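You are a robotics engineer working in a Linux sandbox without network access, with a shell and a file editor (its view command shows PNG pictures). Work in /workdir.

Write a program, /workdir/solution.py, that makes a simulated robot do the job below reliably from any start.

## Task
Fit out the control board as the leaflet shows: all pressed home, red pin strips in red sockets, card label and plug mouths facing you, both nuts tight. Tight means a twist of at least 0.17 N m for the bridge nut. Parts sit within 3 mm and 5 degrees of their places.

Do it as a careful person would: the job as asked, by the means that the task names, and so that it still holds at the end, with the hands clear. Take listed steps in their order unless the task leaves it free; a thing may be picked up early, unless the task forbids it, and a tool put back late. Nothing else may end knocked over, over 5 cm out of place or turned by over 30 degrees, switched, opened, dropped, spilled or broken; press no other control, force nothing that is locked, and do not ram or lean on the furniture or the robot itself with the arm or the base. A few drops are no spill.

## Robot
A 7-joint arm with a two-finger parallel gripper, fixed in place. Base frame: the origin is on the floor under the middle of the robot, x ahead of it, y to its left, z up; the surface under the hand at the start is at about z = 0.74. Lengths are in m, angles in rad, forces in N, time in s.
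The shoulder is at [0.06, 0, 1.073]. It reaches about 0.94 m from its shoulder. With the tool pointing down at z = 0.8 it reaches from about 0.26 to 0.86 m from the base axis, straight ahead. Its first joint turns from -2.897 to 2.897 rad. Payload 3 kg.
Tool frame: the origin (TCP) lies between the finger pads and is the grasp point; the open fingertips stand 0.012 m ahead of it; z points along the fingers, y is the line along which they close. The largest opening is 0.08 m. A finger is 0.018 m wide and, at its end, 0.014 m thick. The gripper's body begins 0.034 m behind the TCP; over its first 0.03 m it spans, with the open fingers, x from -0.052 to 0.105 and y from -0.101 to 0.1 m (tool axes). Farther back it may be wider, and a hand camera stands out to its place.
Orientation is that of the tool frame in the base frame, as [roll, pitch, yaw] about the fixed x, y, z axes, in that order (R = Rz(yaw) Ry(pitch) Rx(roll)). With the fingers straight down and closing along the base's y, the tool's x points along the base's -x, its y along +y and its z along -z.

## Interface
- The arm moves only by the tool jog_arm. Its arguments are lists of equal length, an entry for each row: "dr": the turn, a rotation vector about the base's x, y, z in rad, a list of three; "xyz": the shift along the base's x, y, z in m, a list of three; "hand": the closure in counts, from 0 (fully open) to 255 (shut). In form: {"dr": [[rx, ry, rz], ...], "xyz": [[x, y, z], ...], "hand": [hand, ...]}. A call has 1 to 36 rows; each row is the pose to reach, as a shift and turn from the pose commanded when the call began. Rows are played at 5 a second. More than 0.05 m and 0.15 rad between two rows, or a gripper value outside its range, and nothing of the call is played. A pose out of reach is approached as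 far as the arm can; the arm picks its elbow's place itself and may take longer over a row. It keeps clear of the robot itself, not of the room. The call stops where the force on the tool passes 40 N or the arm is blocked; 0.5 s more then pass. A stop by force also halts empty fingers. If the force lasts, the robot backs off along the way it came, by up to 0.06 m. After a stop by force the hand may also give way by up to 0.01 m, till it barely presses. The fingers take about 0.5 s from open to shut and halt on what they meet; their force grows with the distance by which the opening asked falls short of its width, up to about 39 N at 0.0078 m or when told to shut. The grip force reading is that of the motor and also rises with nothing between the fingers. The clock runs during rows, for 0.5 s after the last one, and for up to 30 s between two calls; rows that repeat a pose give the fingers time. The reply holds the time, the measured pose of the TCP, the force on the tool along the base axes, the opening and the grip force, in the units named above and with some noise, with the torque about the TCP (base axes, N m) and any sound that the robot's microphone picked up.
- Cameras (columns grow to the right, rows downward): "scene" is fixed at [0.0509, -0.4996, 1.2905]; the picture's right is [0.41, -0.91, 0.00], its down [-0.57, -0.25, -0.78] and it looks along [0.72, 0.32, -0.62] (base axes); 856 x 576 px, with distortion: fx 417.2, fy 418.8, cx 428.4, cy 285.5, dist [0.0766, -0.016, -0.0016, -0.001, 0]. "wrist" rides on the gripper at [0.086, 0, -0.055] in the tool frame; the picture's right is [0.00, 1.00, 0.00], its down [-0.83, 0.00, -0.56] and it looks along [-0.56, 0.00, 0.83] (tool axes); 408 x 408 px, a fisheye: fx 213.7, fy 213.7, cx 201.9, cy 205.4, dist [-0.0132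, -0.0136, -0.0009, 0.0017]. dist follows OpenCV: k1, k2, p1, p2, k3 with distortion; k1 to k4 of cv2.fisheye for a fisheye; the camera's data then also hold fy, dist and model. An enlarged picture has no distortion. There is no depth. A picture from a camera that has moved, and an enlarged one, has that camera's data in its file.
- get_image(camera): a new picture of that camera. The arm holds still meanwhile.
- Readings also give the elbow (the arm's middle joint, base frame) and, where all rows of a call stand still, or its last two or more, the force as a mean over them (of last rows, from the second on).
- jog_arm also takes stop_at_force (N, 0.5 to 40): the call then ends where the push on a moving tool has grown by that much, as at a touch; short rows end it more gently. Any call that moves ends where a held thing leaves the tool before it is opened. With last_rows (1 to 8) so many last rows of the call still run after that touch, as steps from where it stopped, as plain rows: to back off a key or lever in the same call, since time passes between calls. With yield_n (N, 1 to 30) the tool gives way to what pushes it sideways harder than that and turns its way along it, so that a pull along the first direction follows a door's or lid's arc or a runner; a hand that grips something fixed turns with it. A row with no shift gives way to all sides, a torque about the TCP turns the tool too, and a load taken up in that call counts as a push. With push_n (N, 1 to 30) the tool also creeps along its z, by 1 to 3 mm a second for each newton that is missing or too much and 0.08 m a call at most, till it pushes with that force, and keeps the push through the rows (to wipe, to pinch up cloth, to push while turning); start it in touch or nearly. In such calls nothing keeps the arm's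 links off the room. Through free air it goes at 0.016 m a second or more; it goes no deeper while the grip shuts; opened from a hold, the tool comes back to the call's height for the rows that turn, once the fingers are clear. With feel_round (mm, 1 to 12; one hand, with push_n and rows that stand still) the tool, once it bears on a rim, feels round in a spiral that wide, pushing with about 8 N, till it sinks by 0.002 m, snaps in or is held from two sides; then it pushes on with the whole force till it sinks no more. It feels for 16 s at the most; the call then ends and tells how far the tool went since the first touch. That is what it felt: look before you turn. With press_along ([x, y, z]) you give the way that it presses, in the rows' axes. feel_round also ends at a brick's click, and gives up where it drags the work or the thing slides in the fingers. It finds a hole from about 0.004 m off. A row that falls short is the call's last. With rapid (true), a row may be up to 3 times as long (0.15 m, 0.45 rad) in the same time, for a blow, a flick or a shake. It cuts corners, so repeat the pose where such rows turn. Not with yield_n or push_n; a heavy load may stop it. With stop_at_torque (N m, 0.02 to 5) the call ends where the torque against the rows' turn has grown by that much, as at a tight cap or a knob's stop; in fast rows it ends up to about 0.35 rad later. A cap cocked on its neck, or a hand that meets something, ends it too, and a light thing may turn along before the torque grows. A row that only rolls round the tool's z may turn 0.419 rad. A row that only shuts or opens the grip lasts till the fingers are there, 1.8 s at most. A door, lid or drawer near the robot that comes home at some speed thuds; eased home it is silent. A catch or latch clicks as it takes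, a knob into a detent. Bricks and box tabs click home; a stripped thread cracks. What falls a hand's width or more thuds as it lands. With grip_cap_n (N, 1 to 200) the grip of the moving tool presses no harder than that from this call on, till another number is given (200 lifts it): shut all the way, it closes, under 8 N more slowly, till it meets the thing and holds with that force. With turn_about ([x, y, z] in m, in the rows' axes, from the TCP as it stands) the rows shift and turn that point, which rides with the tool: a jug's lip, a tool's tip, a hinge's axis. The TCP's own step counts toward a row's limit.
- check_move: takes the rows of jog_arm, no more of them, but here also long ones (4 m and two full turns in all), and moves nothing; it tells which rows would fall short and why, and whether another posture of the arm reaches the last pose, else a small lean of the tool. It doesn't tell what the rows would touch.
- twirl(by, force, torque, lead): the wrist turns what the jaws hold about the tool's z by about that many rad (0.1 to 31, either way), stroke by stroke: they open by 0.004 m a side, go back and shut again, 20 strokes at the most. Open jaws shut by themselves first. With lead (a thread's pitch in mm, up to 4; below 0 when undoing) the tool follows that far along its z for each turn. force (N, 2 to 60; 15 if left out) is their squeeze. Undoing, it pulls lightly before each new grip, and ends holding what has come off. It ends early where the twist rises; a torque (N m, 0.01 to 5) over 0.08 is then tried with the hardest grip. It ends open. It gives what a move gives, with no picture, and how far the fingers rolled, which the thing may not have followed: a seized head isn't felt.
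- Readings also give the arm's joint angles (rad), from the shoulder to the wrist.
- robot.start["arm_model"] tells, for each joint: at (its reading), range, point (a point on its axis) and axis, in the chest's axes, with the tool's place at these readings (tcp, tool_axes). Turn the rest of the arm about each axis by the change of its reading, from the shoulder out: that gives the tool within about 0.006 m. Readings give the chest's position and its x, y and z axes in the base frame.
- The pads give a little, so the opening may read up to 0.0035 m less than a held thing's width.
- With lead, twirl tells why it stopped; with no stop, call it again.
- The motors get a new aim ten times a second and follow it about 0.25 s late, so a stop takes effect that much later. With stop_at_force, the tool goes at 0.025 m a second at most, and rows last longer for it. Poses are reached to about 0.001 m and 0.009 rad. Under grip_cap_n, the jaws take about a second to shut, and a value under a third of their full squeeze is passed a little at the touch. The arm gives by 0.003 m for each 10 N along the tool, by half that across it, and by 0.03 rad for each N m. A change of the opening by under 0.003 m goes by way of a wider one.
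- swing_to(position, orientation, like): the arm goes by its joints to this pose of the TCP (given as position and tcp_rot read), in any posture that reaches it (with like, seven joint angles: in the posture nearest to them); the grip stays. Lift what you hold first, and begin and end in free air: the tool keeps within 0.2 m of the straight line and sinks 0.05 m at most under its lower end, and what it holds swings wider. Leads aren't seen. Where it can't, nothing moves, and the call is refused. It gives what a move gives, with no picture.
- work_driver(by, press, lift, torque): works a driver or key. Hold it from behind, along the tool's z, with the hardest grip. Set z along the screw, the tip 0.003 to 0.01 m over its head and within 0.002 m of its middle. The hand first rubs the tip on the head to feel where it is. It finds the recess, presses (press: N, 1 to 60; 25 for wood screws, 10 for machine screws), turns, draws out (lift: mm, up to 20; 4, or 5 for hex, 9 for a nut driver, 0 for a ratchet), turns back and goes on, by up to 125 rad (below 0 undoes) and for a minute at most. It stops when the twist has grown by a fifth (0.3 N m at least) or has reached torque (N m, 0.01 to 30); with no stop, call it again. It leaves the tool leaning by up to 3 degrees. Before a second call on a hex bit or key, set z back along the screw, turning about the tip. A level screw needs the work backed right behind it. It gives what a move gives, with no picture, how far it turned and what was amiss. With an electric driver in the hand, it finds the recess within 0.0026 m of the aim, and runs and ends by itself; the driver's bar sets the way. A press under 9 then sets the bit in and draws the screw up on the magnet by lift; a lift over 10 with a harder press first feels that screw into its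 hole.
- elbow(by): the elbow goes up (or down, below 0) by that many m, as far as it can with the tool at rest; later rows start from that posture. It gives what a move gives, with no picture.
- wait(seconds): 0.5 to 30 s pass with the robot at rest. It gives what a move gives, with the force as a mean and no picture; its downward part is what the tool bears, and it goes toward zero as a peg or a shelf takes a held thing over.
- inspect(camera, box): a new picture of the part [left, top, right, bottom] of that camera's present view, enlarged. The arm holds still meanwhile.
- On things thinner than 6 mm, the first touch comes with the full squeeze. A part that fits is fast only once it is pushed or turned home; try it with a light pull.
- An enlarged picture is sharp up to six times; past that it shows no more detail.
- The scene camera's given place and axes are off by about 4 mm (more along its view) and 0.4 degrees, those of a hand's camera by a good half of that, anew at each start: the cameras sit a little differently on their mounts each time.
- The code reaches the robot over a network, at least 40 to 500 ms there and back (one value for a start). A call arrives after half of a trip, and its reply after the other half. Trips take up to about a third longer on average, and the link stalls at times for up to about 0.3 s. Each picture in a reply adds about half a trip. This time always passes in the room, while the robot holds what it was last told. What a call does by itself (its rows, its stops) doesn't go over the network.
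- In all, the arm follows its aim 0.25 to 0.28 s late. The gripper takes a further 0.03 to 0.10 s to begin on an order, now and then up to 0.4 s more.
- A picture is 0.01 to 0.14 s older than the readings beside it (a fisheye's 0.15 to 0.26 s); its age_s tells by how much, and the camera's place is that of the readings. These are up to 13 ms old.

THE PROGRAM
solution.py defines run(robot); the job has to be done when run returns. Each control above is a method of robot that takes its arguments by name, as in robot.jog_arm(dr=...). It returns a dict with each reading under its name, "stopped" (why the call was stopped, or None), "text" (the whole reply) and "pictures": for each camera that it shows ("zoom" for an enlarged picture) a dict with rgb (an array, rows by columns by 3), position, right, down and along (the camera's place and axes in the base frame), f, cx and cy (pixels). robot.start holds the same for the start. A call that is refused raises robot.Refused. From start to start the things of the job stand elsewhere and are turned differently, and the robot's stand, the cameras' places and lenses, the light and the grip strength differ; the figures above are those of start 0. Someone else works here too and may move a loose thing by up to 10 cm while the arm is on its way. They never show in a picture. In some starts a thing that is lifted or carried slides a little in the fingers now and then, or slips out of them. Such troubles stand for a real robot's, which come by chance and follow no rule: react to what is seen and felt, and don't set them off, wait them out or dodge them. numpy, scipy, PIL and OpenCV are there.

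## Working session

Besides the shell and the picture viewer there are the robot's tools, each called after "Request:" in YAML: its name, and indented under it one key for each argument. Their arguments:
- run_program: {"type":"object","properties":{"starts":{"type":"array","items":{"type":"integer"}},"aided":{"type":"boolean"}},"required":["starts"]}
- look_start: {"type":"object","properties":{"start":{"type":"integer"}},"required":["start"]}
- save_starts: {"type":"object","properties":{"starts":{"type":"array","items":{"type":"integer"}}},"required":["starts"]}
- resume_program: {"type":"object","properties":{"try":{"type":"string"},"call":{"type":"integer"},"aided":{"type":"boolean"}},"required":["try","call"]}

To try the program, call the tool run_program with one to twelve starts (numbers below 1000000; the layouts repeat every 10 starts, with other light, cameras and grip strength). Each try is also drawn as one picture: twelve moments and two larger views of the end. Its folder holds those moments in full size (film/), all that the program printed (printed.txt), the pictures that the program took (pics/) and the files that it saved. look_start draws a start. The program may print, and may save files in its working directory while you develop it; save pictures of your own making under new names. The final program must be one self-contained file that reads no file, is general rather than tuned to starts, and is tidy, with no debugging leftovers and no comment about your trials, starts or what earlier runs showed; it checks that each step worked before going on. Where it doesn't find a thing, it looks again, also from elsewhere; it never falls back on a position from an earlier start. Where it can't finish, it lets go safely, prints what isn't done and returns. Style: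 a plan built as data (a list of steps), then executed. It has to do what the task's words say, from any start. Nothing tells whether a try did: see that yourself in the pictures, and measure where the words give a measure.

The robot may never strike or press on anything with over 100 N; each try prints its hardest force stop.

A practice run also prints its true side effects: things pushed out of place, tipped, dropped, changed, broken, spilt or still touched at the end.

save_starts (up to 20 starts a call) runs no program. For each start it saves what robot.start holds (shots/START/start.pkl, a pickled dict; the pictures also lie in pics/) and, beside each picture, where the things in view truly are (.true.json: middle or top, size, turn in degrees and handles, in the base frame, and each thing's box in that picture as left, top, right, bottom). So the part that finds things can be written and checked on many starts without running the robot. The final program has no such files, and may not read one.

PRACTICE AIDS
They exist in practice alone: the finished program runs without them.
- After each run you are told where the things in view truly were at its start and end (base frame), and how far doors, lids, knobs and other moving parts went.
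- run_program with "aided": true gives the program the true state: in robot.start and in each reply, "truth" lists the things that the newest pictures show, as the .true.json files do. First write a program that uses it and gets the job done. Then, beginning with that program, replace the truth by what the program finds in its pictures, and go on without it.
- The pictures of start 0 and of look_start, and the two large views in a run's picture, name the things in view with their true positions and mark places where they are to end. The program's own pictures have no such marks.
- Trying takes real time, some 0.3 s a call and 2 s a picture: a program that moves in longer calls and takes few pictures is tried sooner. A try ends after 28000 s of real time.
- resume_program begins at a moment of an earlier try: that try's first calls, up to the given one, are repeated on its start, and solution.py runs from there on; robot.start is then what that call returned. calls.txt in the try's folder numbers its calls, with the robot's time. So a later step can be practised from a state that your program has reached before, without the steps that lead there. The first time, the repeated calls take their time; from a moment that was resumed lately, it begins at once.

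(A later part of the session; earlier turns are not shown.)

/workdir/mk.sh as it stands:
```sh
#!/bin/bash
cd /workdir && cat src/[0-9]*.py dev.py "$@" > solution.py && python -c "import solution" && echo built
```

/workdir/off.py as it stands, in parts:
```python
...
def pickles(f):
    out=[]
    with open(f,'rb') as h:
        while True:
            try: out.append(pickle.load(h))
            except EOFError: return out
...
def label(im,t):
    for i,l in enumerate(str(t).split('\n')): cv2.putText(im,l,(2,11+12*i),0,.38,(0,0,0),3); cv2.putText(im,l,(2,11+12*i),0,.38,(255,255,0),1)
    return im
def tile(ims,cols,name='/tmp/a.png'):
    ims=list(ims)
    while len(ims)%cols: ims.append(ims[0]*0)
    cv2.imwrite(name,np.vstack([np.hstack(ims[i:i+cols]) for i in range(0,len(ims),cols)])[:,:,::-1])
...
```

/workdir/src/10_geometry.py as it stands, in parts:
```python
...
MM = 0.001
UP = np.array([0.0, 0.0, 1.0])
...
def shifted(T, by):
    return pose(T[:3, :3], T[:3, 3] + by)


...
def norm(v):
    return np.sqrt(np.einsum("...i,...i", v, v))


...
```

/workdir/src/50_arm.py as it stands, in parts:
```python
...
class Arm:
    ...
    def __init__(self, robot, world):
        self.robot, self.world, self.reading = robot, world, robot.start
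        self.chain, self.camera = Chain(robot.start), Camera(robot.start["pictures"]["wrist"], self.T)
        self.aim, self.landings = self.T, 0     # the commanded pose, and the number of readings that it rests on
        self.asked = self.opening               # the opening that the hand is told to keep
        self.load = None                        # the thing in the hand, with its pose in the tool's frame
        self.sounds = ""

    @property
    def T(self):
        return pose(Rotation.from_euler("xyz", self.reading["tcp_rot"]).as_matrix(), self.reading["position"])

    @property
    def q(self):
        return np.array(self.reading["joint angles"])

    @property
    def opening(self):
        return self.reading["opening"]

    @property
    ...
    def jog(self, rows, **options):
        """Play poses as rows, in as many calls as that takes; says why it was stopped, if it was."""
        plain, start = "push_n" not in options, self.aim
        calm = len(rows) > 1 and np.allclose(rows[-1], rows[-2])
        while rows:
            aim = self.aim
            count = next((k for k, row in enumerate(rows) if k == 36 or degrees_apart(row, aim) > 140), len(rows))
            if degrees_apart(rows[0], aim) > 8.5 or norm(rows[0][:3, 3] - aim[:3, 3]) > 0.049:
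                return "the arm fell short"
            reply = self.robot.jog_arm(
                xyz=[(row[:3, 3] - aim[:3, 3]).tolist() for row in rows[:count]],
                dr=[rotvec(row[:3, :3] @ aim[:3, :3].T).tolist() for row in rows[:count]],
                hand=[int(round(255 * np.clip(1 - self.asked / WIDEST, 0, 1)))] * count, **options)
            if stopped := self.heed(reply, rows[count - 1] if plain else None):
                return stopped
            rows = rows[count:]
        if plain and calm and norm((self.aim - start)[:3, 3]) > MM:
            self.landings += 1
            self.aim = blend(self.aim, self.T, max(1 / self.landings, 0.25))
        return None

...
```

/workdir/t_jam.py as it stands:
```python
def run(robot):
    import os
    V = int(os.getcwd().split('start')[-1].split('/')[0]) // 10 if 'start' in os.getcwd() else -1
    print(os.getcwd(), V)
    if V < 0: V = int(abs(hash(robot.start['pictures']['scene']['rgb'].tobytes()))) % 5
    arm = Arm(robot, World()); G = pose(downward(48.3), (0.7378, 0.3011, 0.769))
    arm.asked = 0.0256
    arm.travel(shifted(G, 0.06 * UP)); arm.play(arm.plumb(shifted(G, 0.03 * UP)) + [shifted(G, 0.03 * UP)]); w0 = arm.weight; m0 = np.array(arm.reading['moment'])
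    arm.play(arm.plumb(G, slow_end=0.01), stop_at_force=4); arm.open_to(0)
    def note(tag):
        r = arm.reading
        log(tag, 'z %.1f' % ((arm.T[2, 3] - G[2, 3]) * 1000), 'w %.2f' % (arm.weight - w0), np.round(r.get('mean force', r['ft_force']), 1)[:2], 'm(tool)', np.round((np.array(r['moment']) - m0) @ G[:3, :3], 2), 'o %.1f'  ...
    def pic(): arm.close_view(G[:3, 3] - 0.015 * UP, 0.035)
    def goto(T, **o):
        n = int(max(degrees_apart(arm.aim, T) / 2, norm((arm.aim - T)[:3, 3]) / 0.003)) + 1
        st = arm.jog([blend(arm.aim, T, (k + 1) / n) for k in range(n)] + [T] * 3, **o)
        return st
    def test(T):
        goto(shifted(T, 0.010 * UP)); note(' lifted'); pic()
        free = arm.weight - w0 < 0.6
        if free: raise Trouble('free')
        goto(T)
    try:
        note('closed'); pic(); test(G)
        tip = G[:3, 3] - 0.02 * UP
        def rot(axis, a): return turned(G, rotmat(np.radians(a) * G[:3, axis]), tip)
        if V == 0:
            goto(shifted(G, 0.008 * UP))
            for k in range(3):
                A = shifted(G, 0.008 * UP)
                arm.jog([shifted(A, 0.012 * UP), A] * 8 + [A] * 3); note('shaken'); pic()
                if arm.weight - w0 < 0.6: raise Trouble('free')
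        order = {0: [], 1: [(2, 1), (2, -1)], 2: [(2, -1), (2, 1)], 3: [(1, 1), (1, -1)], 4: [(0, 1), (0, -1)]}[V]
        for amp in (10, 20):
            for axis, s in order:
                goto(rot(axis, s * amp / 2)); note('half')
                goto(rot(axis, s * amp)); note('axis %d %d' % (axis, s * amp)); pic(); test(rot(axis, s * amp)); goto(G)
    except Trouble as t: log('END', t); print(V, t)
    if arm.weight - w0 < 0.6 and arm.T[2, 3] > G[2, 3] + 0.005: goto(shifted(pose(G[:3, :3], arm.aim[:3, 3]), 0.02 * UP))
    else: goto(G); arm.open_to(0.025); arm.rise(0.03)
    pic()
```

Request:
run_program:
  starts: [3,13,23,33,43]

```text
start 3: the program ran to its end; ended at 47 s after 22 calls; force stops 0; side effects: none; picture: runs/024_start3/film.png
truly, at the start (base frame, m): control board middle [0.669, -0.003, 0.77], turned -86.0 degrees; fan bridge middle [0.518, 0.321, 0.758], turned -28.0 degrees; blue stepper driver middle [0.555, 0.147, 0.751], turned 0.0 degrees; blue stepper driver middle [0.737, 0.301, 0.758], turned -132.0 degrees; blue stepper driver middle [0.784, 0.09, 0.751], turned -14.0 degrees; blue stepper driver middle [0.675, 0.459, 0.751], turned 69.0 degrees; gold stepper driver middle [0.555, -0.01, 0.751], turned -131.0 degrees; gold stepper driver middle [0.558, 0.107, 0.751], turned 117.0 degrees; red fuse middle [0.624, -0.208, 0.746], turned 70.0 degrees; blue fuse middle [0.451, -0.244, 0.742], turned 139.0 degrees; terminal plug middle [0.768, -0.228, 0.755], turned -75.0 degrees; terminal plug middle [0.504, -0.305, 0.751], turned -27.0 degrees; terminal plug middle [0.622, -0.249, 0.755], turned 33.0 degrees; plug-in relay middle [0.403, -0.327, 0.755], turned -146.0 degrees; radio module middle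 [0.633, -0.475, 0.748], turned 4.0 degrees; memory card middle [0.582, -0.317, 0.76], turned -90.0 degrees
truly, at the end (base frame, m): control board middle [0.669, -0.003, 0.77], turned -86.0 degrees; fan bridge middle [0.516, 0.309, 0.758], turned -26.0 degrees; blue stepper driver middle [0.554, 0.139, 0.751], turned 3.0 degrees; blue stepper driver middle [0.738, 0.3, 0.759], turned -131.0 degrees; blue stepper driver middle [0.784, 0.09, 0.751], turned -14.0 degrees; blue stepper driver middle [0.675, 0.459, 0.751], turned 69.0 degrees; gold stepper driver middle [0.555, -0.01, 0.751], turned -131.0 degrees; gold stepper driver middle [0.558, 0.107, 0.751], turned 117.0 degrees; blue fuse middle [0.451, -0.244, 0.742], turned 139.0 degrees; terminal plug middle [0.504, -0.305, 0.751], turned -27.0 degrees; plug-in relay middle [0.403, -0.327, 0.755], turned -146.0 degrees; bridge nut middle [0.507, -0.051, 0.746], turned 17.0 degrees; bridge nut middle [0.388, -0.193, 0.746], turned -5.0 degrees; control board parts tray middle [0.652, 0.277, 0.747], turned -87.0 degrees; control board leaflet middle [0.913, -0.022, 0.873], turned -90.0 degrees
/workdir/runs/024_start3 0

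start 13: the program ran to its end; ended at 87 s after 43 calls; force stops 0; side effects: none; picture: runs/024_start13/film.png
truly, at the start (base frame, m): control board middle [0.669, -0.003, 0.77], turned -86.0 degrees; fan bridge middle [0.518, 0.321, 0.758], turned -28.0 degrees; blue stepper driver middle [0.555, 0.147, 0.751], turned 0.0 degrees; blue stepper driver middle [0.737, 0.301, 0.758], turned -132.0 degrees; blue stepper driver middle [0.784, 0.09, 0.751], turned -14.0 degrees; blue stepper driver middle [0.675, 0.459, 0.751], turned 69.0 degrees; gold stepper driver middle [0.555, -0.01, 0.751], turned -131.0 degrees; gold stepper driver middle [0.558, 0.107, 0.751], turned 117.0 degrees; red fuse middle [0.624, -0.208, 0.746], turned 70.0 degrees; blue fuse middle [0.451, -0.244, 0.742], turned 139.0 degrees; terminal plug middle [0.768, -0.228, 0.755], turned -75.0 degrees; terminal plug middle [0.504, -0.305, 0.751], turned -27.0 degrees; terminal plug middle [0.622, -0.249, 0.755], turned 33.0 degrees; plug-in relay middle [0.403, -0.327, 0.755], turned -146.0 degrees; radio module middle [0.633, -0.475, 0.748], turned 4.0 degrees; memory card middle [0.582, -0.317, 0.76], turned -90.0 degrees
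truly, at the end (base frame, m): control board middle [0.669, -0.003, 0.77], turned -86.0 degrees; fan bridge middle [0.479, 0.297, 0.755], turned -42.0 degrees; blue stepper driver middle [0.572, 0.106, 0.751], turned 13.0 degrees; blue stepper driver middle [0.739, 0.299, 0.758], turned -128.0 degrees; blue stepper driver middle [0.784, 0.09, 0.751], turned -14.0 degrees; blue stepper driver middle [0.675, 0.459, 0.751], turned 69.0 degrees; gold stepper driver middle [0.555, -0.01, 0.751], turned -131.0 degrees; gold stepper driver middle [0.561, 0.088, 0.751], turned 78.0 degrees; blue fuse middle [0.451, -0.244, 0.742], turned 139.0 degrees; terminal plug middle [0.504, -0.305, 0.751], turned -27.0 degrees; plug-in relay middle [0.403, -0.327, 0.755], turned -146.0 degrees; bridge nut middle [0.507, -0.051, 0.746], turned 17.0 degrees; bridge nut middle [0.388, -0.193, 0.746], turned -5.0 degrees; control board parts tray middle [0.654, 0.271, 0.747], turned -84.0 degrees; control board leaflet middle [0.913, -0.022, 0.873], turned -90.0 degrees
/workdir/runs/024_start13 1

start 23: the program ran to its end; ended at 77 s after 43 calls; force stops 0; side effects: none; picture: runs/024_start23/film.png
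truly, at the start (base frame, m): control board middle [0.669, -0.003, 0.77], turned -86.0 degrees; fan bridge middle [0.518, 0.321, 0.758], turned -28.0 degrees; blue stepper driver middle [0.555, 0.147, 0.751], turned 0.0 degrees; blue stepper driver middle [0.737, 0.301, 0.758], turned -132.0 degrees; blue stepper driver middle [0.784, 0.09, 0.751], turned -14.0 degrees; blue stepper driver middle [0.675, 0.459, 0.751], turned 69.0 degrees; gold stepper driver middle [0.555, -0.01, 0.751], turned -131.0 degrees; gold stepper driver middle [0.558, 0.107, 0.751], turned 117.0 degrees; red fuse middle [0.624, -0.208, 0.746], turned 70.0 degrees; blue fuse middle [0.451, -0.244, 0.742], turned 139.0 degrees; yellow fuse middle [0.822, -0.304, 0.742], turned -47.0 degrees; terminal plug middle [0.768, -0.228, 0.755], turned -75.0 degrees; terminal plug middle [0.504, -0.305, 0.751], turned -27.0 degrees; terminal plug middle [0.622, -0.249, 0.755], turned 33.0 degrees; plug-in relay middle [0.403, -0.327, 0.755], turned -146.0 degrees; radio module middle [0.633, -0.475, 0.748], turned 4.0 degrees
truly, at the end (base frame, m): control board middle [0.669, -0.003, 0.77], turned -86.0 degrees; fan bridge middle [0.488, 0.323, 0.756], turned -33.0 degrees; blue stepper driver middle [0.572, 0.106, 0.751], turned 12.0 degrees; blue stepper driver middle [0.738, 0.301, 0.758], turned -135.0 degrees; blue stepper driver middle [0.784, 0.09, 0.751], turned -14.0 degrees; blue stepper driver middle [0.675, 0.459, 0.751], turned 69.0 degrees; gold stepper driver middle [0.555, -0.01, 0.751], turned -131.0 degrees; gold stepper driver middle [0.561, 0.088, 0.751], turned 77.0 degrees; red fuse middle [0.624, -0.208, 0.746], turned 70.0 degrees; blue fuse middle [0.451, -0.244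, 0.742], turned 139.0 degrees; yellow fuse middle [0.822, -0.304, 0.742], turned -47.0 degrees; terminal plug middle [0.768, -0.228, 0.755], turned -75.0 degrees; terminal plug middle [0.504, -0.305, 0.751], turned -27.0 degrees; terminal plug middle [0.622, -0.249, 0.755], turned 33.0 degrees; plug-in relay middle [0.403, -0.327, 0.755], turned -146.0 degrees; radio module middle [0.633, -0.475, 0.748], turned 4.0 degrees
/workdir/runs/024_start23 2

start 33: the program ran to its end; ended at 68 s after 41 calls; force stops 0; side effects: none; picture: runs/024_start33/film.png
truly, at the start (base frame, m): control board middle [0.669, -0.002, 0.77], turned -86.0 degrees; fan bridge middle [0.518, 0.321, 0.758], turned -28.0 degrees; blue stepper driver middle [0.555, 0.147, 0.751], turned 0.0 degrees; blue stepper driver middle [0.737, 0.302, 0.758], turned -132.0 degrees; blue stepper driver middle [0.784, 0.09, 0.751], turned -14.0 degrees; blue stepper driver middle [0.675, 0.459, 0.751], turned 69.0 degrees; gold stepper driver middle [0.555, -0.01, 0.751], turned -131.0 degrees; gold stepper driver middle [0.558, 0.107, 0.751], turned 117.0 degrees; red fuse middle [0.624, -0.207, 0.746], turned 70.0 degrees; blue fuse middle [0.451, -0.243, 0.742], turned 139.0 degrees; yellow fuse middle [0.822, -0.304, 0.742], turned -47.0 degrees; terminal plug middle [0.768, -0.228, 0.755], turned -75.0 degrees; terminal plug middle [0.504, -0.305, 0.751], turned -27.0 degrees; terminal plug middle [0.622, -0.249, 0.755], turned 33.0 degrees; plug-in relay middle [0.404, -0.327, 0.755], turned -146.0 degrees; radio module middle [0.633, -0.475, 0.748], turned 4.0 degrees
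truly, at the end (base frame, m): control board middle [0.669, -0.002, 0.77], turned -86.0 degrees; fan bridge middle [0.514, 0.31, 0.758], turned -27.0 degrees; blue stepper driver middle [0.554, 0.14, 0.751], turned 2.0 degrees; blue stepper driver middle [0.737, 0.301, 0.759], turned -131.0 degrees; blue stepper driver middle [0.784, 0.09, 0.751], turned -14.0 degrees; blue stepper driver middle [0.675, 0.459, 0.751], turned 69.0 degrees; gold stepper driver middle [0.555, -0.01, 0.751], turned -131.0 degrees; gold stepper driver middle [0.558, 0.107, 0.751], turned 117.0 degrees; red fuse middle [0.624, -0.207, 0.746], turned 70.0 degrees; blue fuse middle [0.451, -0.243, 0.742], turned 139.0 degrees; yellow fuse middle [0.822, -0.304, 0.742], turned -47.0 degrees; terminal plug middle [0.768, -0.228, 0.755], turned -75.0 degrees; terminal plug middle [0.504, -0.305, 0.751], turned -27.0 degrees; terminal plug middle [0.622, -0.249, 0.755], turned 33.0 degrees; plug-in relay middle [0.404, -0.327, 0.755], turned -146.0 degrees; radio module middle [0.633, -0.475, 0.748], turned 4.0 degrees
/workdir/runs/024_start33 3

start 43: the program ran to its end; ended at 64 s after 32 calls; force stops 0; side effects: none; picture: runs/024_start43/film.png
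truly, at the start (base frame, m): control board middle [0.669, -0.002, 0.77], turned -86.0 degrees; fan bridge middle [0.518, 0.321, 0.758], turned -28.0 degrees; blue stepper driver middle [0.555, 0.147, 0.751], turned 0.0 degrees; blue stepper driver middle [0.737, 0.302, 0.758], turned -132.0 degrees; blue stepper driver middle [0.784, 0.09, 0.751], turned -14.0 degrees; blue stepper driver middle [0.675, 0.459, 0.751], turned 69.0 degrees; gold stepper driver middle [0.555, -0.01, 0.751], turned -131.0 degrees; gold stepper driver middle [0.558, 0.107, 0.751], turned 117.0 degrees; red fuse middle [0.624, -0.207, 0.746], turned 70.0 degrees; blue fuse middle [0.451, -0.243, 0.742], turned 139.0 degrees; terminal plug middle [0.768, -0.228, 0.755], turned -75.0 degrees; terminal plug middle [0.504, -0.305, 0.751], turned -27.0 degrees; terminal plug middle [0.622, -0.249, 0.755], turned 33.0 degrees; plug-in relay middle [0.404, -0.327, 0.755], turned -146.0 degrees; radio module middle [0.633, -0.475, 0.748], turned 4.0 degrees; memory card middle [0.582, -0.317, 0.76], turned -90.0 degrees
truly, at the end (base frame, m): control board middle [0.669, -0.002, 0.77], turned -86.0 degrees; fan bridge middle [0.515, 0.308, 0.758], turned -26.0 degrees; blue stepper driver middle [0.556, 0.138, 0.751], turned 3.0 degrees; blue stepper driver middle [0.75, 0.318, 0.754], turned 57.0 degrees; blue stepper driver middle [0.784, 0.09, 0.751], turned -14.0 degrees; blue stepper driver middle [0.675, 0.459, 0.751], turned 69.0 degrees; gold stepper driver middle [0.555, -0.01, 0.751], turned -131.0 degrees; gold stepper driver middle [0.558, 0.107, 0.751], turned 117.0 degrees; red fuse middle [0.624, -0.207, 0.746], turned 70.0 degrees; blue fuse middle [0.451, -0.243, 0.742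], turned 139.0 degrees; terminal plug middle [0.768, -0.228, 0.755], turned -75.0 degrees; terminal plug middle [0.504, -0.305, 0.751], turned -27.0 degrees; terminal plug middle [0.622, -0.249, 0.755], turned 33.0 degrees; plug-in relay middle [0.404, -0.327, 0.755], turned -146.0 degrees; radio module middle [0.633, -0.475, 0.748], turned 4.0 degrees; memory card middle [0.582, -0.317, 0.76], turned -90.0 degrees
/workdir/runs/024_start43 4
4 free
```

```bash
cd /workdir && for s in 3 13 23 33 43; do echo "== $s"; cut -c8-120 runs/024_start$s/log.txt | head -24; done; cat > /tmp/v.py <<'E'
exec(open('/workdir/off.py').read())
ims=[]
for s in (13,33,43):
    raw=pickles(f'/workdir/runs/024_start{s}/views.pkl')
    for i,d in enumerate((raw+[raw[-1]]*6)[:7]): ims.append(label(cv2.resize(cv2.imdecode(d['png'],1),(230,230),interpolation=cv2.INTER_AREA)[::-1,::-1].copy(),f'{s}:{i}'))
tile(ims,7)
E
python /tmp/v.py
```

```text
== 3
  1.0 p0 swing [-0.   -0.    0.   -0.   -0.01  0.    0.  ]
  1.0 p0 closed z -0.6 w -0.25 [-0.7  0.3] m(tool) [ 0.09 -0.02  0.04] o 11.6
  1.1 p1  lifted z 10.1 w 2.44 [0.  0.3] m(tool) [ 0.18 -0.04  0.07] o 11.6
  1.1 p2 shaken z 8.5 w 2.53 [ 0.3 -0.2] m(tool) [ 0.2  -0.08 -0.04] o 11.6
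  1.2 p3 shaken z 7.5 w 2.53 [-0.3 -0. ] m(tool) [ 0.14 -0.03 -0.02] o 11.6
  1.2 p4 shaken z 6.6 w 2.35 [ 0.1 -0.1] m(tool) [ 0.1  -0.05 -0.06] o 11.6
== 13
  1.3 p0 swing [-0.   -0.01  0.    0.   -0.    0.    0.  ]
  1.3 p0 closed z 0.3 w -0.38 [-0.1  0.3] m(tool) [0.06 0.02 0.03] o 11.3
  1.4 p1  lifted z 10.4 w 2.33 [-0.2  0.1] m(tool) [ 0.12 -0.    0.05] o 11.3
  1.4 p2 half z 0.6 w -2.23 [ 0. -0.] m(tool) [ 0.06  0.04 -0.2 ] o 11.3
  1.4 p2 axis 2 10 z 0.6 w -0.92 [ 0.2 -0.6] m(tool) [ 0.04  0.02 -0.18] o 11.3
  1.5 p3  lifted z 9.3 w 1.93 [ 0.5 -0.3] m(tool) [ 0.15  0.02 -0.1 ] o 11.3
  1.5 p4 half z 1.0 w 0.28 [0.4 0.1] m(tool) [ 0.07 -0.02  0.14] o 11.3
  1.6 p4 axis 2 -10 z 0.8 w 0.64 [-0.2  0.7] m(tool) [0.04 0.   0.1 ] o 11.3
  1.6 p5  lifted z 10.1 w 2.22 [-0.2  0.1] m(tool) [ 0.15 -0.01  0.07] o 11.3
  1.7 p6 half z 0.7 w -2.22 [-0.3 -0.2] m(tool) [ 0.04  0.03 -0.14] o 11.3
  1.7 p6 axis 2 20 z 0.7 w -0.95 [-0.4  0.1] m(tool) [ 0.    0.05 -0.12] o 11.3
  1.7 p7  lifted z 9.3 w 2.02 [ 0.1 -0.1] m(tool) [ 0.12  0.06 -0.03] o 11.3
  1.8 p8 half z 0.7 w 0.00 [0.1 0.1] m(tool) [0.13 0.   0.09] o 11.3
  1.8 p8 axis 2 -20 z 0.7 w -2.42 [-1.4  2. ] m(tool) [-0.1   0.01  0.47] o 11.4
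  1.8 p9  lifted z 7.9 w 1.97 [-0.1  3. ] m(tool) [ 0.02 -0.06  0.46] o 11.4
== 23
  1.4 p0 swing [-0.   -0.01  0.    0.   -0.01 -0.    0.01]
  1.4 p0 closed z 0.0 w -0.41 [0.1 0.2] m(tool) [ 0.04 -0.05 -0.01] o 11.6
  1.5 p1  lifted z 9.8 w 1.92 [-0.4  0.1] m(tool) [ 0.17 -0.02  0.02] o 11.6
  1.5 p2 half z 0.8 w 2.00 [-0.   0.3] m(tool) [ 0.02 -0.05  0.05] o 11.6
  1.5 p2 axis 2 -10 z 0.5 w 1.19 [-0.   0.4] m(tool) [ 0.02 -0.04  0.06] o 11.6
  1.6 p3  lifted z 10.3 w 1.87 [-0.3  0.4] m(tool) [ 0.16 -0.09  0.03] o 11.6
  1.6 p4 half z 0.6 w -0.24 [ 0.4 -0.1] m(tool) [ 0.   -0.03 -0.2 ] o 11.6
  1.6 p4 axis 2 10 z 0.6 w -0.15 [-0.2 -0.1] m(tool) [-0.01 -0.01 -0.21] o 11.6
  1.7 p5  lifted z 10.2 w 1.75 [ 0.  -0.2] m(tool) [ 0.12  0.03 -0.09] o 11.6
  1.7 p6 half z 1.0 w -0.47 [0.1 0.5] m(tool) [ 0.09 -0.04  0.09] o 11.5
  1.7 p6 axis 2 -20 z 1.0 w -2.19 [-0.9  2.1] m(tool) [-0.07 -0.05  0.43] o 11.5
  1.8 p7  lifted z 8.9 w 1.70 [-0.2  2.7] m(tool) [ 0.01 -0.13  0.42] o 11.5
  1.8 p8 half z 1.0 w -3.11 [-0.5  0.2] m(tool) [ 0.02 -0.01 -0.27] o 11.4
  1.8 p8 axis 2 20 z 0.9 w -2.43 [ 0.9 -0.1] m(tool) [ 0.09 -0.04 -0.27] o 11.4
  1.9 p9  lifted z 9.6 w 2.03 [-0.3  0. ] m(tool) [ 0.13  0.02 -0.05] o 11.4
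== 33
  1.0 p0 closed z 0.6 w -0.44 [-0.2  0.8] m(tool) [0.03 0.   0.06] o 11.3
  1.0 p1  lifted z 9.4 w 2.08 [0.1 0.3] m(tool) [ 0.19 -0.01  0.05] o 11.3
  1.1 p2 half z 0.8 w 1.52 [0.  0.2] m(tool) [ 0.04 -0.03  0.04] o 11.3
  1.1 p2 axis 1 10 z 0.1 w 1.40 [ 0.2 -0.1] m(tool) [ 0.07 -0.03  0.01] o 11.3
  1.1 p3  lifted z 9.7 w 2.07 [0.  0.4] m(tool) [ 0.22 -0.02  0.05] o 11.3
  1.2 p4 half z 1.3 w -2.81 [-0.4 -0.1] m(tool) [0.1  0.02 0.05] o 11.3
  1.2 p4 axis 1 -10 z 1.4 w -5.77 [-1.9 -0.9] m(tool) [0.08 0.08 0.01] o 11.3
  1.2 p5  lifted z 8.2 w 1.78 [-0.2  0.3] m(tool) [0.13 0.06 0.01] o 11.3
  1.3 p6 half z -0.3 w -1.39 [-0.5 -0.2] m(tool) [ 0.09 -0.01  0.  ] o 11.3
  1.3 p6 axis 1 20 z -0.9 w -2.48 [2.1 1.1] m(tool) [ 0.06 -0.13  0.  ] o 11.3
  1.3 p7  lifted z 7.6 w 1.87 [ 0.1 -0. ] m(tool) [ 0.14 -0.01  0.01] o 11.3
  1.4 p8 half z 5.0 w 1.48 [-0.  -0.1] m(tool) [ 0.11  0.02 -0.05] o 11.3
  1.4 p8 axis 1 -20 z 3.4 w 1.00 [0.2 0.2] m(tool) [0.03 0.03 0.06] o 11.2
  1.4 p9  lifted z 11.5 w 1.33 [-0.2 -0.1] m(tool) [ 0.05  0.02 -0.01] o 11.2
== 43
  1.4 p0 closed z -0.7 w -0.54 [0.6 0.1] m(tool) [ 0.02 -0.07  0.04] o 11.5
  1.5 p1  lifted z 9.5 w 2.43 [-0.2  0.7] m(tool) [ 0.15 -0.13  0.08] o 11.5
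  1.5 p2 half z 0.2 w 0.96 [ 0.2 -0.2] m(tool) [-0.24  0.   -0.01] o 11.5
  1.5 p2 axis 0 10 z 0.2 w -0.08 [-0.3  0.6] m(tool) [-0.44  0.    0.08] o 11.6
  1.6 p3  lifted z 9.7 w 0.75 [0.2 0.1] m(tool) [-0.25 -0.04  0.05] o 11.6
  1.6 p4 half z 3.0 w -7.50 [-0.9  1. ] m(tool) [ 0.08  0.   -0.06] o 11.5
  1.6 p4 axis 0 -10 z 3.3 w -9.53 [-1.6  0.6] m(tool) [ 0.1   0.04 -0.08] o 11.5
  1.7 p5  lifted z 6.8 w 1.83 [-0.  -0.1] m(tool) [0.03 0.02 0.02] o 11.5
  1.7 p6 half z 3.1 w -11.74 [-0.  -0.6] m(tool) [0.11 0.1  0.  ] o 11.5
  1.7 p6 axis 0 20 z 1.2 w -12.02 [1.8 0.4] m(tool) [0.14 0.04 0.  ] o 11.5
  1.8 p7  lifted z 2.3 w 0.11 [0.2 0.2] m(tool) [-0.01 -0.04 -0.03] o 11.5
  1.8 p8 END free
```

View /tmp/a.png

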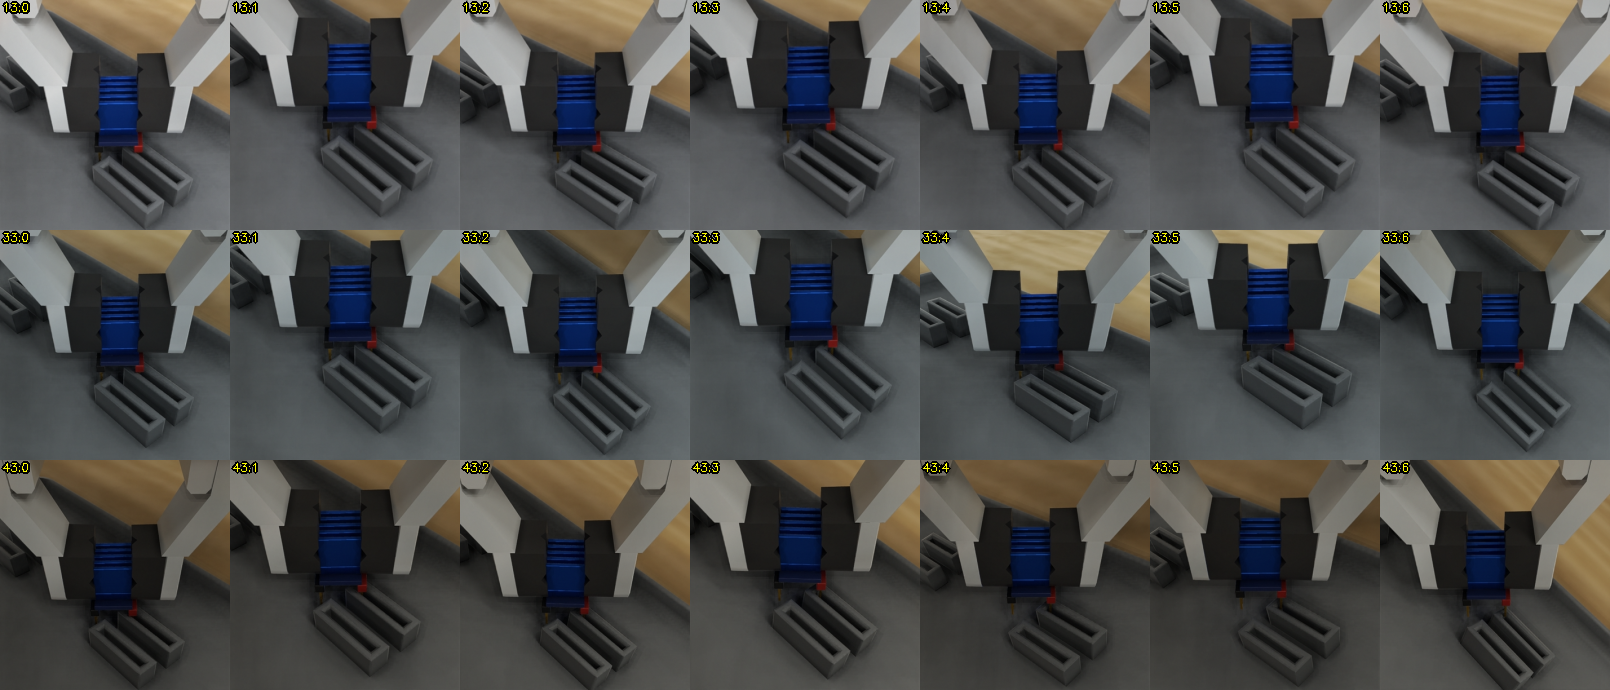

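```bash
cd /workdir && python - <<'E'
def sub(p,*pairs):
    s=open(p).read()
    for a,b in pairs:
        assert a in s,(p,a); s=s.replace(a,b)
    open(p,'w').write(s)
sub('src/50_arm.py',("""    @property
    def weight(self):
        \"\"\"The downward pull on the tool.\"\"\"
        return -self.reading.get("mean force", self.reading["ft_force"])[2]
""","""    @property
    def force(self):
        return np.array(self.reading.get("mean force", self.reading["ft_force"]))
"""),("if plain and calm and norm((self.aim - start)[:3, 3]) > MM:","if plain and calm and norm((self.aim - start)[:3, 3]) > MM and norm(self.force) < 2:"))
s=open('t_jam.py').read().replace("arm.weight","-arm.force[2]")
a=s.index("        if V == 0:"); b=s.index("    except Trouble as t:")
s=s[:a]+'''        amp, sink = [(12, 0), (-12, 0), (20, 0), (-20, 0), (15, 3)][V]
        for k in range(8):
            a = amp * (-1) ** k
            st = goto(shifted(rot(0, a), -sink * MM * UP)); note('roll %d %s' % (a, st or '')); pic()
            goto(G); test(G)
'''+s[b:]
open('t_jam.py','w').write(s)
E
./mk.sh t_jam.py
```

```text
built
```

Request:
run_program:
  starts: [3,13,23,33,43]

```text
start 3: the program ran to its end; ended at 76 s after 42 calls; force stops 0; side effects: board driver1 is still touched; picture: runs/025_start3/film.png
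truly, at the start (base frame, m): control board middle [0.669, -0.003, 0.77], turned -86.0 degrees; fan bridge middle [0.518, 0.321, 0.758], turned -28.0 degrees; blue stepper driver middle [0.555, 0.147, 0.751], turned 0.0 degrees; blue stepper driver middle [0.737, 0.301, 0.758], turned -132.0 degrees; blue stepper driver middle [0.784, 0.09, 0.751], turned -14.0 degrees; blue stepper driver middle [0.675, 0.459, 0.751], turned 69.0 degrees; gold stepper driver middle [0.555, -0.01, 0.751], turned -131.0 degrees; gold stepper driver middle [0.558, 0.107, 0.751], turned 117.0 degrees; red fuse middle [0.624, -0.208, 0.746], turned 70.0 degrees; blue fuse middle [0.451, -0.244, 0.742], turned 139.0 degrees; terminal plug middle [0.768, -0.228, 0.755], turned -75.0 degrees; terminal plug middle [0.504, -0.305, 0.751], turned -27.0 degrees; terminal plug middle [0.622, -0.249, 0.755], turned 33.0 degrees; plug-in relay middle [0.403, -0.327, 0.755], turned -146.0 degrees; radio module middle [0.633, -0.475, 0.748], turned 4.0 degrees; memory card middle [0.582, -0.317, 0.76], turned -90.0 degrees
truly, at the end (base frame, m): control board middle [0.669, -0.003, 0.77], turned -86.0 degrees; fan bridge middle [0.515, 0.309, 0.758], turned -27.0 degrees; blue stepper driver middle [0.556, 0.139, 0.751], turned 3.0 degrees; blue stepper driver middle [0.737, 0.3, 0.789], turned -132.0 degrees; blue stepper driver middle [0.784, 0.09, 0.751], turned -14.0 degrees; blue stepper driver middle [0.675, 0.459, 0.751], turned 69.0 degrees; gold stepper driver middle [0.555, -0.01, 0.751], turned -131.0 degrees; gold stepper driver middle [0.558, 0.107, 0.751], turned 117.0 degrees; blue fuse middle [0.451, -0.244, 0.742], turned 139.0 degrees; terminal plug middle [0.504, -0.305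, 0.751], turned -27.0 degrees; plug-in relay middle [0.403, -0.327, 0.755], turned -146.0 degrees; bridge nut middle [0.507, -0.051, 0.746], turned 17.0 degrees; bridge nut middle [0.388, -0.193, 0.746], turned -5.0 degrees; control board parts tray middle [0.651, 0.278, 0.747], turned -87.0 degrees; control board leaflet middle [0.913, -0.022, 0.873], turned -90.0 degrees
/workdir/runs/025_start3 0
0 free

start 13: the program ran to its end; ended at 123 s after 63 calls; force stops 0; side effects: none; picture: runs/025_start13/film.png
truly, at the start (base frame, m): control board middle [0.669, -0.003, 0.77], turned -86.0 degrees; fan bridge middle [0.518, 0.321, 0.758], turned -28.0 degrees; blue stepper driver middle [0.555, 0.147, 0.751], turned 0.0 degrees; blue stepper driver middle [0.737, 0.301, 0.758], turned -132.0 degrees; blue stepper driver middle [0.784, 0.09, 0.751], turned -14.0 degrees; blue stepper driver middle [0.675, 0.459, 0.751], turned 69.0 degrees; gold stepper driver middle [0.555, -0.01, 0.751], turned -131.0 degrees; gold stepper driver middle [0.558, 0.107, 0.751], turned 117.0 degrees; red fuse middle [0.624, -0.208, 0.746], turned 70.0 degrees; blue fuse middle [0.451, -0.244, 0.742], turned 139.0 degrees; terminal plug middle [0.768, -0.228, 0.755], turned -75.0 degrees; terminal plug middle [0.504, -0.305, 0.751], turned -27.0 degrees; terminal plug middle [0.622, -0.249, 0.755], turned 33.0 degrees; plug-in relay middle [0.403, -0.327, 0.755], turned -146.0 degrees; radio module middle [0.633, -0.475, 0.748], turned 4.0 degrees; memory card middle [0.582, -0.317, 0.76], turned -90.0 degrees
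truly, at the end (base frame, m): control board middle [0.669, -0.003, 0.77], turned -86.0 degrees; fan bridge middle [0.511, 0.309, 0.758], turned -27.0 degrees; blue stepper driver middle [0.555, 0.14, 0.751], turned 2.0 degrees; blue stepper driver middle [0.737, 0.301, 0.757], turned -132.0 degrees; blue stepper driver middle [0.784, 0.09, 0.751], turned -14.0 degrees; blue stepper driver middle [0.675, 0.459, 0.751], turned 69.0 degrees; gold stepper driver middle [0.555, -0.01, 0.751], turned -131.0 degrees; gold stepper driver middle [0.558, 0.107, 0.751], turned 117.0 degrees; blue fuse middle [0.451, -0.244, 0.742], turned 139.0 degrees; terminal plug middle [0.504, -0.305, 0.751], turned -27.0 degrees; plug-in relay middle [0.403, -0.327, 0.755], turned -146.0 degrees; bridge nut middle [0.507, -0.051, 0.746], turned 17.0 degrees; bridge nut middle [0.388, -0.193, 0.746], turned -5.0 degrees; control board parts tray middle [0.651, 0.278, 0.747], turned -88.0 degrees; control board leaflet middle [0.913, -0.022, 0.873], turned -90.0 degrees
/workdir/runs/025_start13 1

start 23: the program ran to its end; ended at 121 s after 63 calls; force stops 0; side effects: none; picture: runs/025_start23/film.png
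truly, at the start (base frame, m): control board middle [0.669, -0.003, 0.77], turned -86.0 degrees; fan bridge middle [0.518, 0.321, 0.758], turned -28.0 degrees; blue stepper driver middle [0.555, 0.147, 0.751], turned 0.0 degrees; blue stepper driver middle [0.737, 0.301, 0.758], turned -132.0 degrees; blue stepper driver middle [0.784, 0.09, 0.751], turned -14.0 degrees; blue stepper driver middle [0.675, 0.459, 0.751], turned 69.0 degrees; gold stepper driver middle [0.555, -0.01, 0.751], turned -131.0 degrees; gold stepper driver middle [0.558, 0.107, 0.751], turned 117.0 degrees; red fuse middle [0.624, -0.208, 0.746], turned 70.0 degrees; blue fuse middle [0.451, -0.244, 0.742], turned 139.0 degrees; yellow fuse middle [0.822, -0.304, 0.742], turned -47.0 degrees; terminal plug middle [0.768, -0.228, 0.755], turned -75.0 degrees; terminal plug middle [0.504, -0.305, 0.751], turned -27.0 degrees; terminal plug middle [0.622, -0.249, 0.755], turned 33.0 degrees; plug-in relay middle [0.403, -0.327, 0.755], turned -146.0 degrees; radio module middle [0.633, -0.475, 0.748], turned 4.0 degrees
truly, at the end (base frame, m): control board middle [0.669, -0.003, 0.77], turned -86.0 degrees; fan bridge middle [0.51, 0.309, 0.758], turned -29.0 degrees; blue stepper driver middle [0.555, 0.14, 0.751], turned 2.0 degrees; blue stepper driver middle [0.738, 0.301, 0.757], turned -132.0 degrees; blue stepper driver middle [0.784, 0.09, 0.751], turned -14.0 degrees; blue stepper driver middle [0.675, 0.459, 0.751], turned 69.0 degrees; gold stepper driver middle [0.555, -0.01, 0.751], turned -131.0 degrees; gold stepper driver middle [0.558, 0.107, 0.751], turned 117.0 degrees; red fuse middle [0.624, -0.208, 0.746], turned 70.0 degrees; blue fuse middle [0.451, -0.244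, 0.742], turned 139.0 degrees; yellow fuse middle [0.822, -0.304, 0.742], turned -47.0 degrees; terminal plug middle [0.768, -0.228, 0.755], turned -75.0 degrees; terminal plug middle [0.504, -0.305, 0.751], turned -27.0 degrees; terminal plug middle [0.622, -0.249, 0.755], turned 33.0 degrees; plug-in relay middle [0.403, -0.327, 0.755], turned -146.0 degrees; radio module middle [0.633, -0.475, 0.748], turned 4.0 degrees
/workdir/runs/025_start23 2

start 33: the program ran to its end; ended at 113 s after 61 calls; force stops 0; side effects: none; picture: runs/025_start33/film.png
truly, at the start (base frame, m): control board middle [0.669, -0.002, 0.77], turned -86.0 degrees; fan bridge middle [0.518, 0.321, 0.758], turned -28.0 degrees; blue stepper driver middle [0.555, 0.147, 0.751], turned 0.0 degrees; blue stepper driver middle [0.737, 0.302, 0.758], turned -132.0 degrees; blue stepper driver middle [0.784, 0.09, 0.751], turned -14.0 degrees; blue stepper driver middle [0.675, 0.459, 0.751], turned 69.0 degrees; gold stepper driver middle [0.555, -0.01, 0.751], turned -131.0 degrees; gold stepper driver middle [0.558, 0.107, 0.751], turned 117.0 degrees; red fuse middle [0.624, -0.207, 0.746], turned 70.0 degrees; blue fuse middle [0.451, -0.243, 0.742], turned 139.0 degrees; yellow fuse middle [0.822, -0.304, 0.742], turned -47.0 degrees; terminal plug middle [0.768, -0.228, 0.755], turned -75.0 degrees; terminal plug middle [0.504, -0.305, 0.751], turned -27.0 degrees; terminal plug middle [0.622, -0.249, 0.755], turned 33.0 degrees; plug-in relay middle [0.404, -0.327, 0.755], turned -146.0 degrees; radio module middle [0.633, -0.475, 0.748], turned 4.0 degrees
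truly, at the end (base frame, m): control board middle [0.669, -0.002, 0.77], turned -86.0 degrees; fan bridge middle [0.511, 0.309, 0.758], turned -28.0 degrees; blue stepper driver middle [0.556, 0.139, 0.751], turned 2.0 degrees; blue stepper driver middle [0.737, 0.3, 0.757], turned -132.0 degrees; blue stepper driver middle [0.784, 0.09, 0.751], turned -14.0 degrees; blue stepper driver middle [0.675, 0.459, 0.751], turned 69.0 degrees; gold stepper driver middle [0.555, -0.01, 0.751], turned -131.0 degrees; gold stepper driver middle [0.558, 0.107, 0.751], turned 117.0 degrees; red fuse middle [0.624, -0.207, 0.746], turned 70.0 degrees; blue fuse middle [0.451, -0.243, 0.742], turned 139.0 degrees; yellow fuse middle [0.822, -0.304, 0.742], turned -47.0 degrees; terminal plug middle [0.768, -0.228, 0.755], turned -75.0 degrees; terminal plug middle [0.504, -0.305, 0.751], turned -27.0 degrees; terminal plug middle [0.622, -0.249, 0.755], turned 33.0 degrees; plug-in relay middle [0.404, -0.327, 0.755], turned -146.0 degrees; radio module middle [0.633, -0.475, 0.748], turned 4.0 degrees
/workdir/runs/025_start33 3

start 43: the program ran to its end; ended at 124 s after 61 calls; force stops 0; side effects: none; picture: runs/025_start43/film.png
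truly, at the start (base frame, m): control board middle [0.669, -0.002, 0.77], turned -86.0 degrees; fan bridge middle [0.518, 0.321, 0.758], turned -28.0 degrees; blue stepper driver middle [0.555, 0.147, 0.751], turned 0.0 degrees; blue stepper driver middle [0.737, 0.302, 0.758], turned -132.0 degrees; blue stepper driver middle [0.784, 0.09, 0.751], turned -14.0 degrees; blue stepper driver middle [0.675, 0.459, 0.751], turned 69.0 degrees; gold stepper driver middle [0.555, -0.01, 0.751], turned -131.0 degrees; gold stepper driver middle [0.558, 0.107, 0.751], turned 117.0 degrees; red fuse middle [0.624, -0.207, 0.746], turned 70.0 degrees; blue fuse middle [0.451, -0.243, 0.742], turned 139.0 degrees; terminal plug middle [0.768, -0.228, 0.755], turned -75.0 degrees; terminal plug middle [0.504, -0.305, 0.751], turned -27.0 degrees; terminal plug middle [0.622, -0.249, 0.755], turned 33.0 degrees; plug-in relay middle [0.404, -0.327, 0.755], turned -146.0 degrees; radio module middle [0.633, -0.475, 0.748], turned 4.0 degrees; memory card middle [0.582, -0.317, 0.76], turned -90.0 degrees
truly, at the end (base frame, m): control board middle [0.669, -0.002, 0.77], turned -86.0 degrees; fan bridge middle [0.512, 0.309, 0.758], turned -27.0 degrees; blue stepper driver middle [0.556, 0.138, 0.751], turned 3.0 degrees; blue stepper driver middle [0.738, 0.302, 0.761], turned -132.0 degrees; blue stepper driver middle [0.784, 0.09, 0.751], turned -14.0 degrees; blue stepper driver middle [0.675, 0.459, 0.751], turned 69.0 degrees; gold stepper driver middle [0.555, -0.01, 0.751], turned -131.0 degrees; gold stepper driver middle [0.558, 0.107, 0.751], turned 117.0 degrees; red fuse middle [0.624, -0.207, 0.746], turned 70.0 degrees; blue fuse middle [0.451, -0.243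, 0.742], turned 139.0 degrees; terminal plug middle [0.768, -0.228, 0.755], turned -75.0 degrees; terminal plug middle [0.504, -0.305, 0.751], turned -27.0 degrees; terminal plug middle [0.622, -0.249, 0.755], turned 33.0 degrees; plug-in relay middle [0.404, -0.327, 0.755], turned -146.0 degrees; radio module middle [0.633, -0.475, 0.748], turned 4.0 degrees; memory card middle [0.582, -0.317, 0.76], turned -90.0 degrees
/workdir/runs/025_start43 4
```

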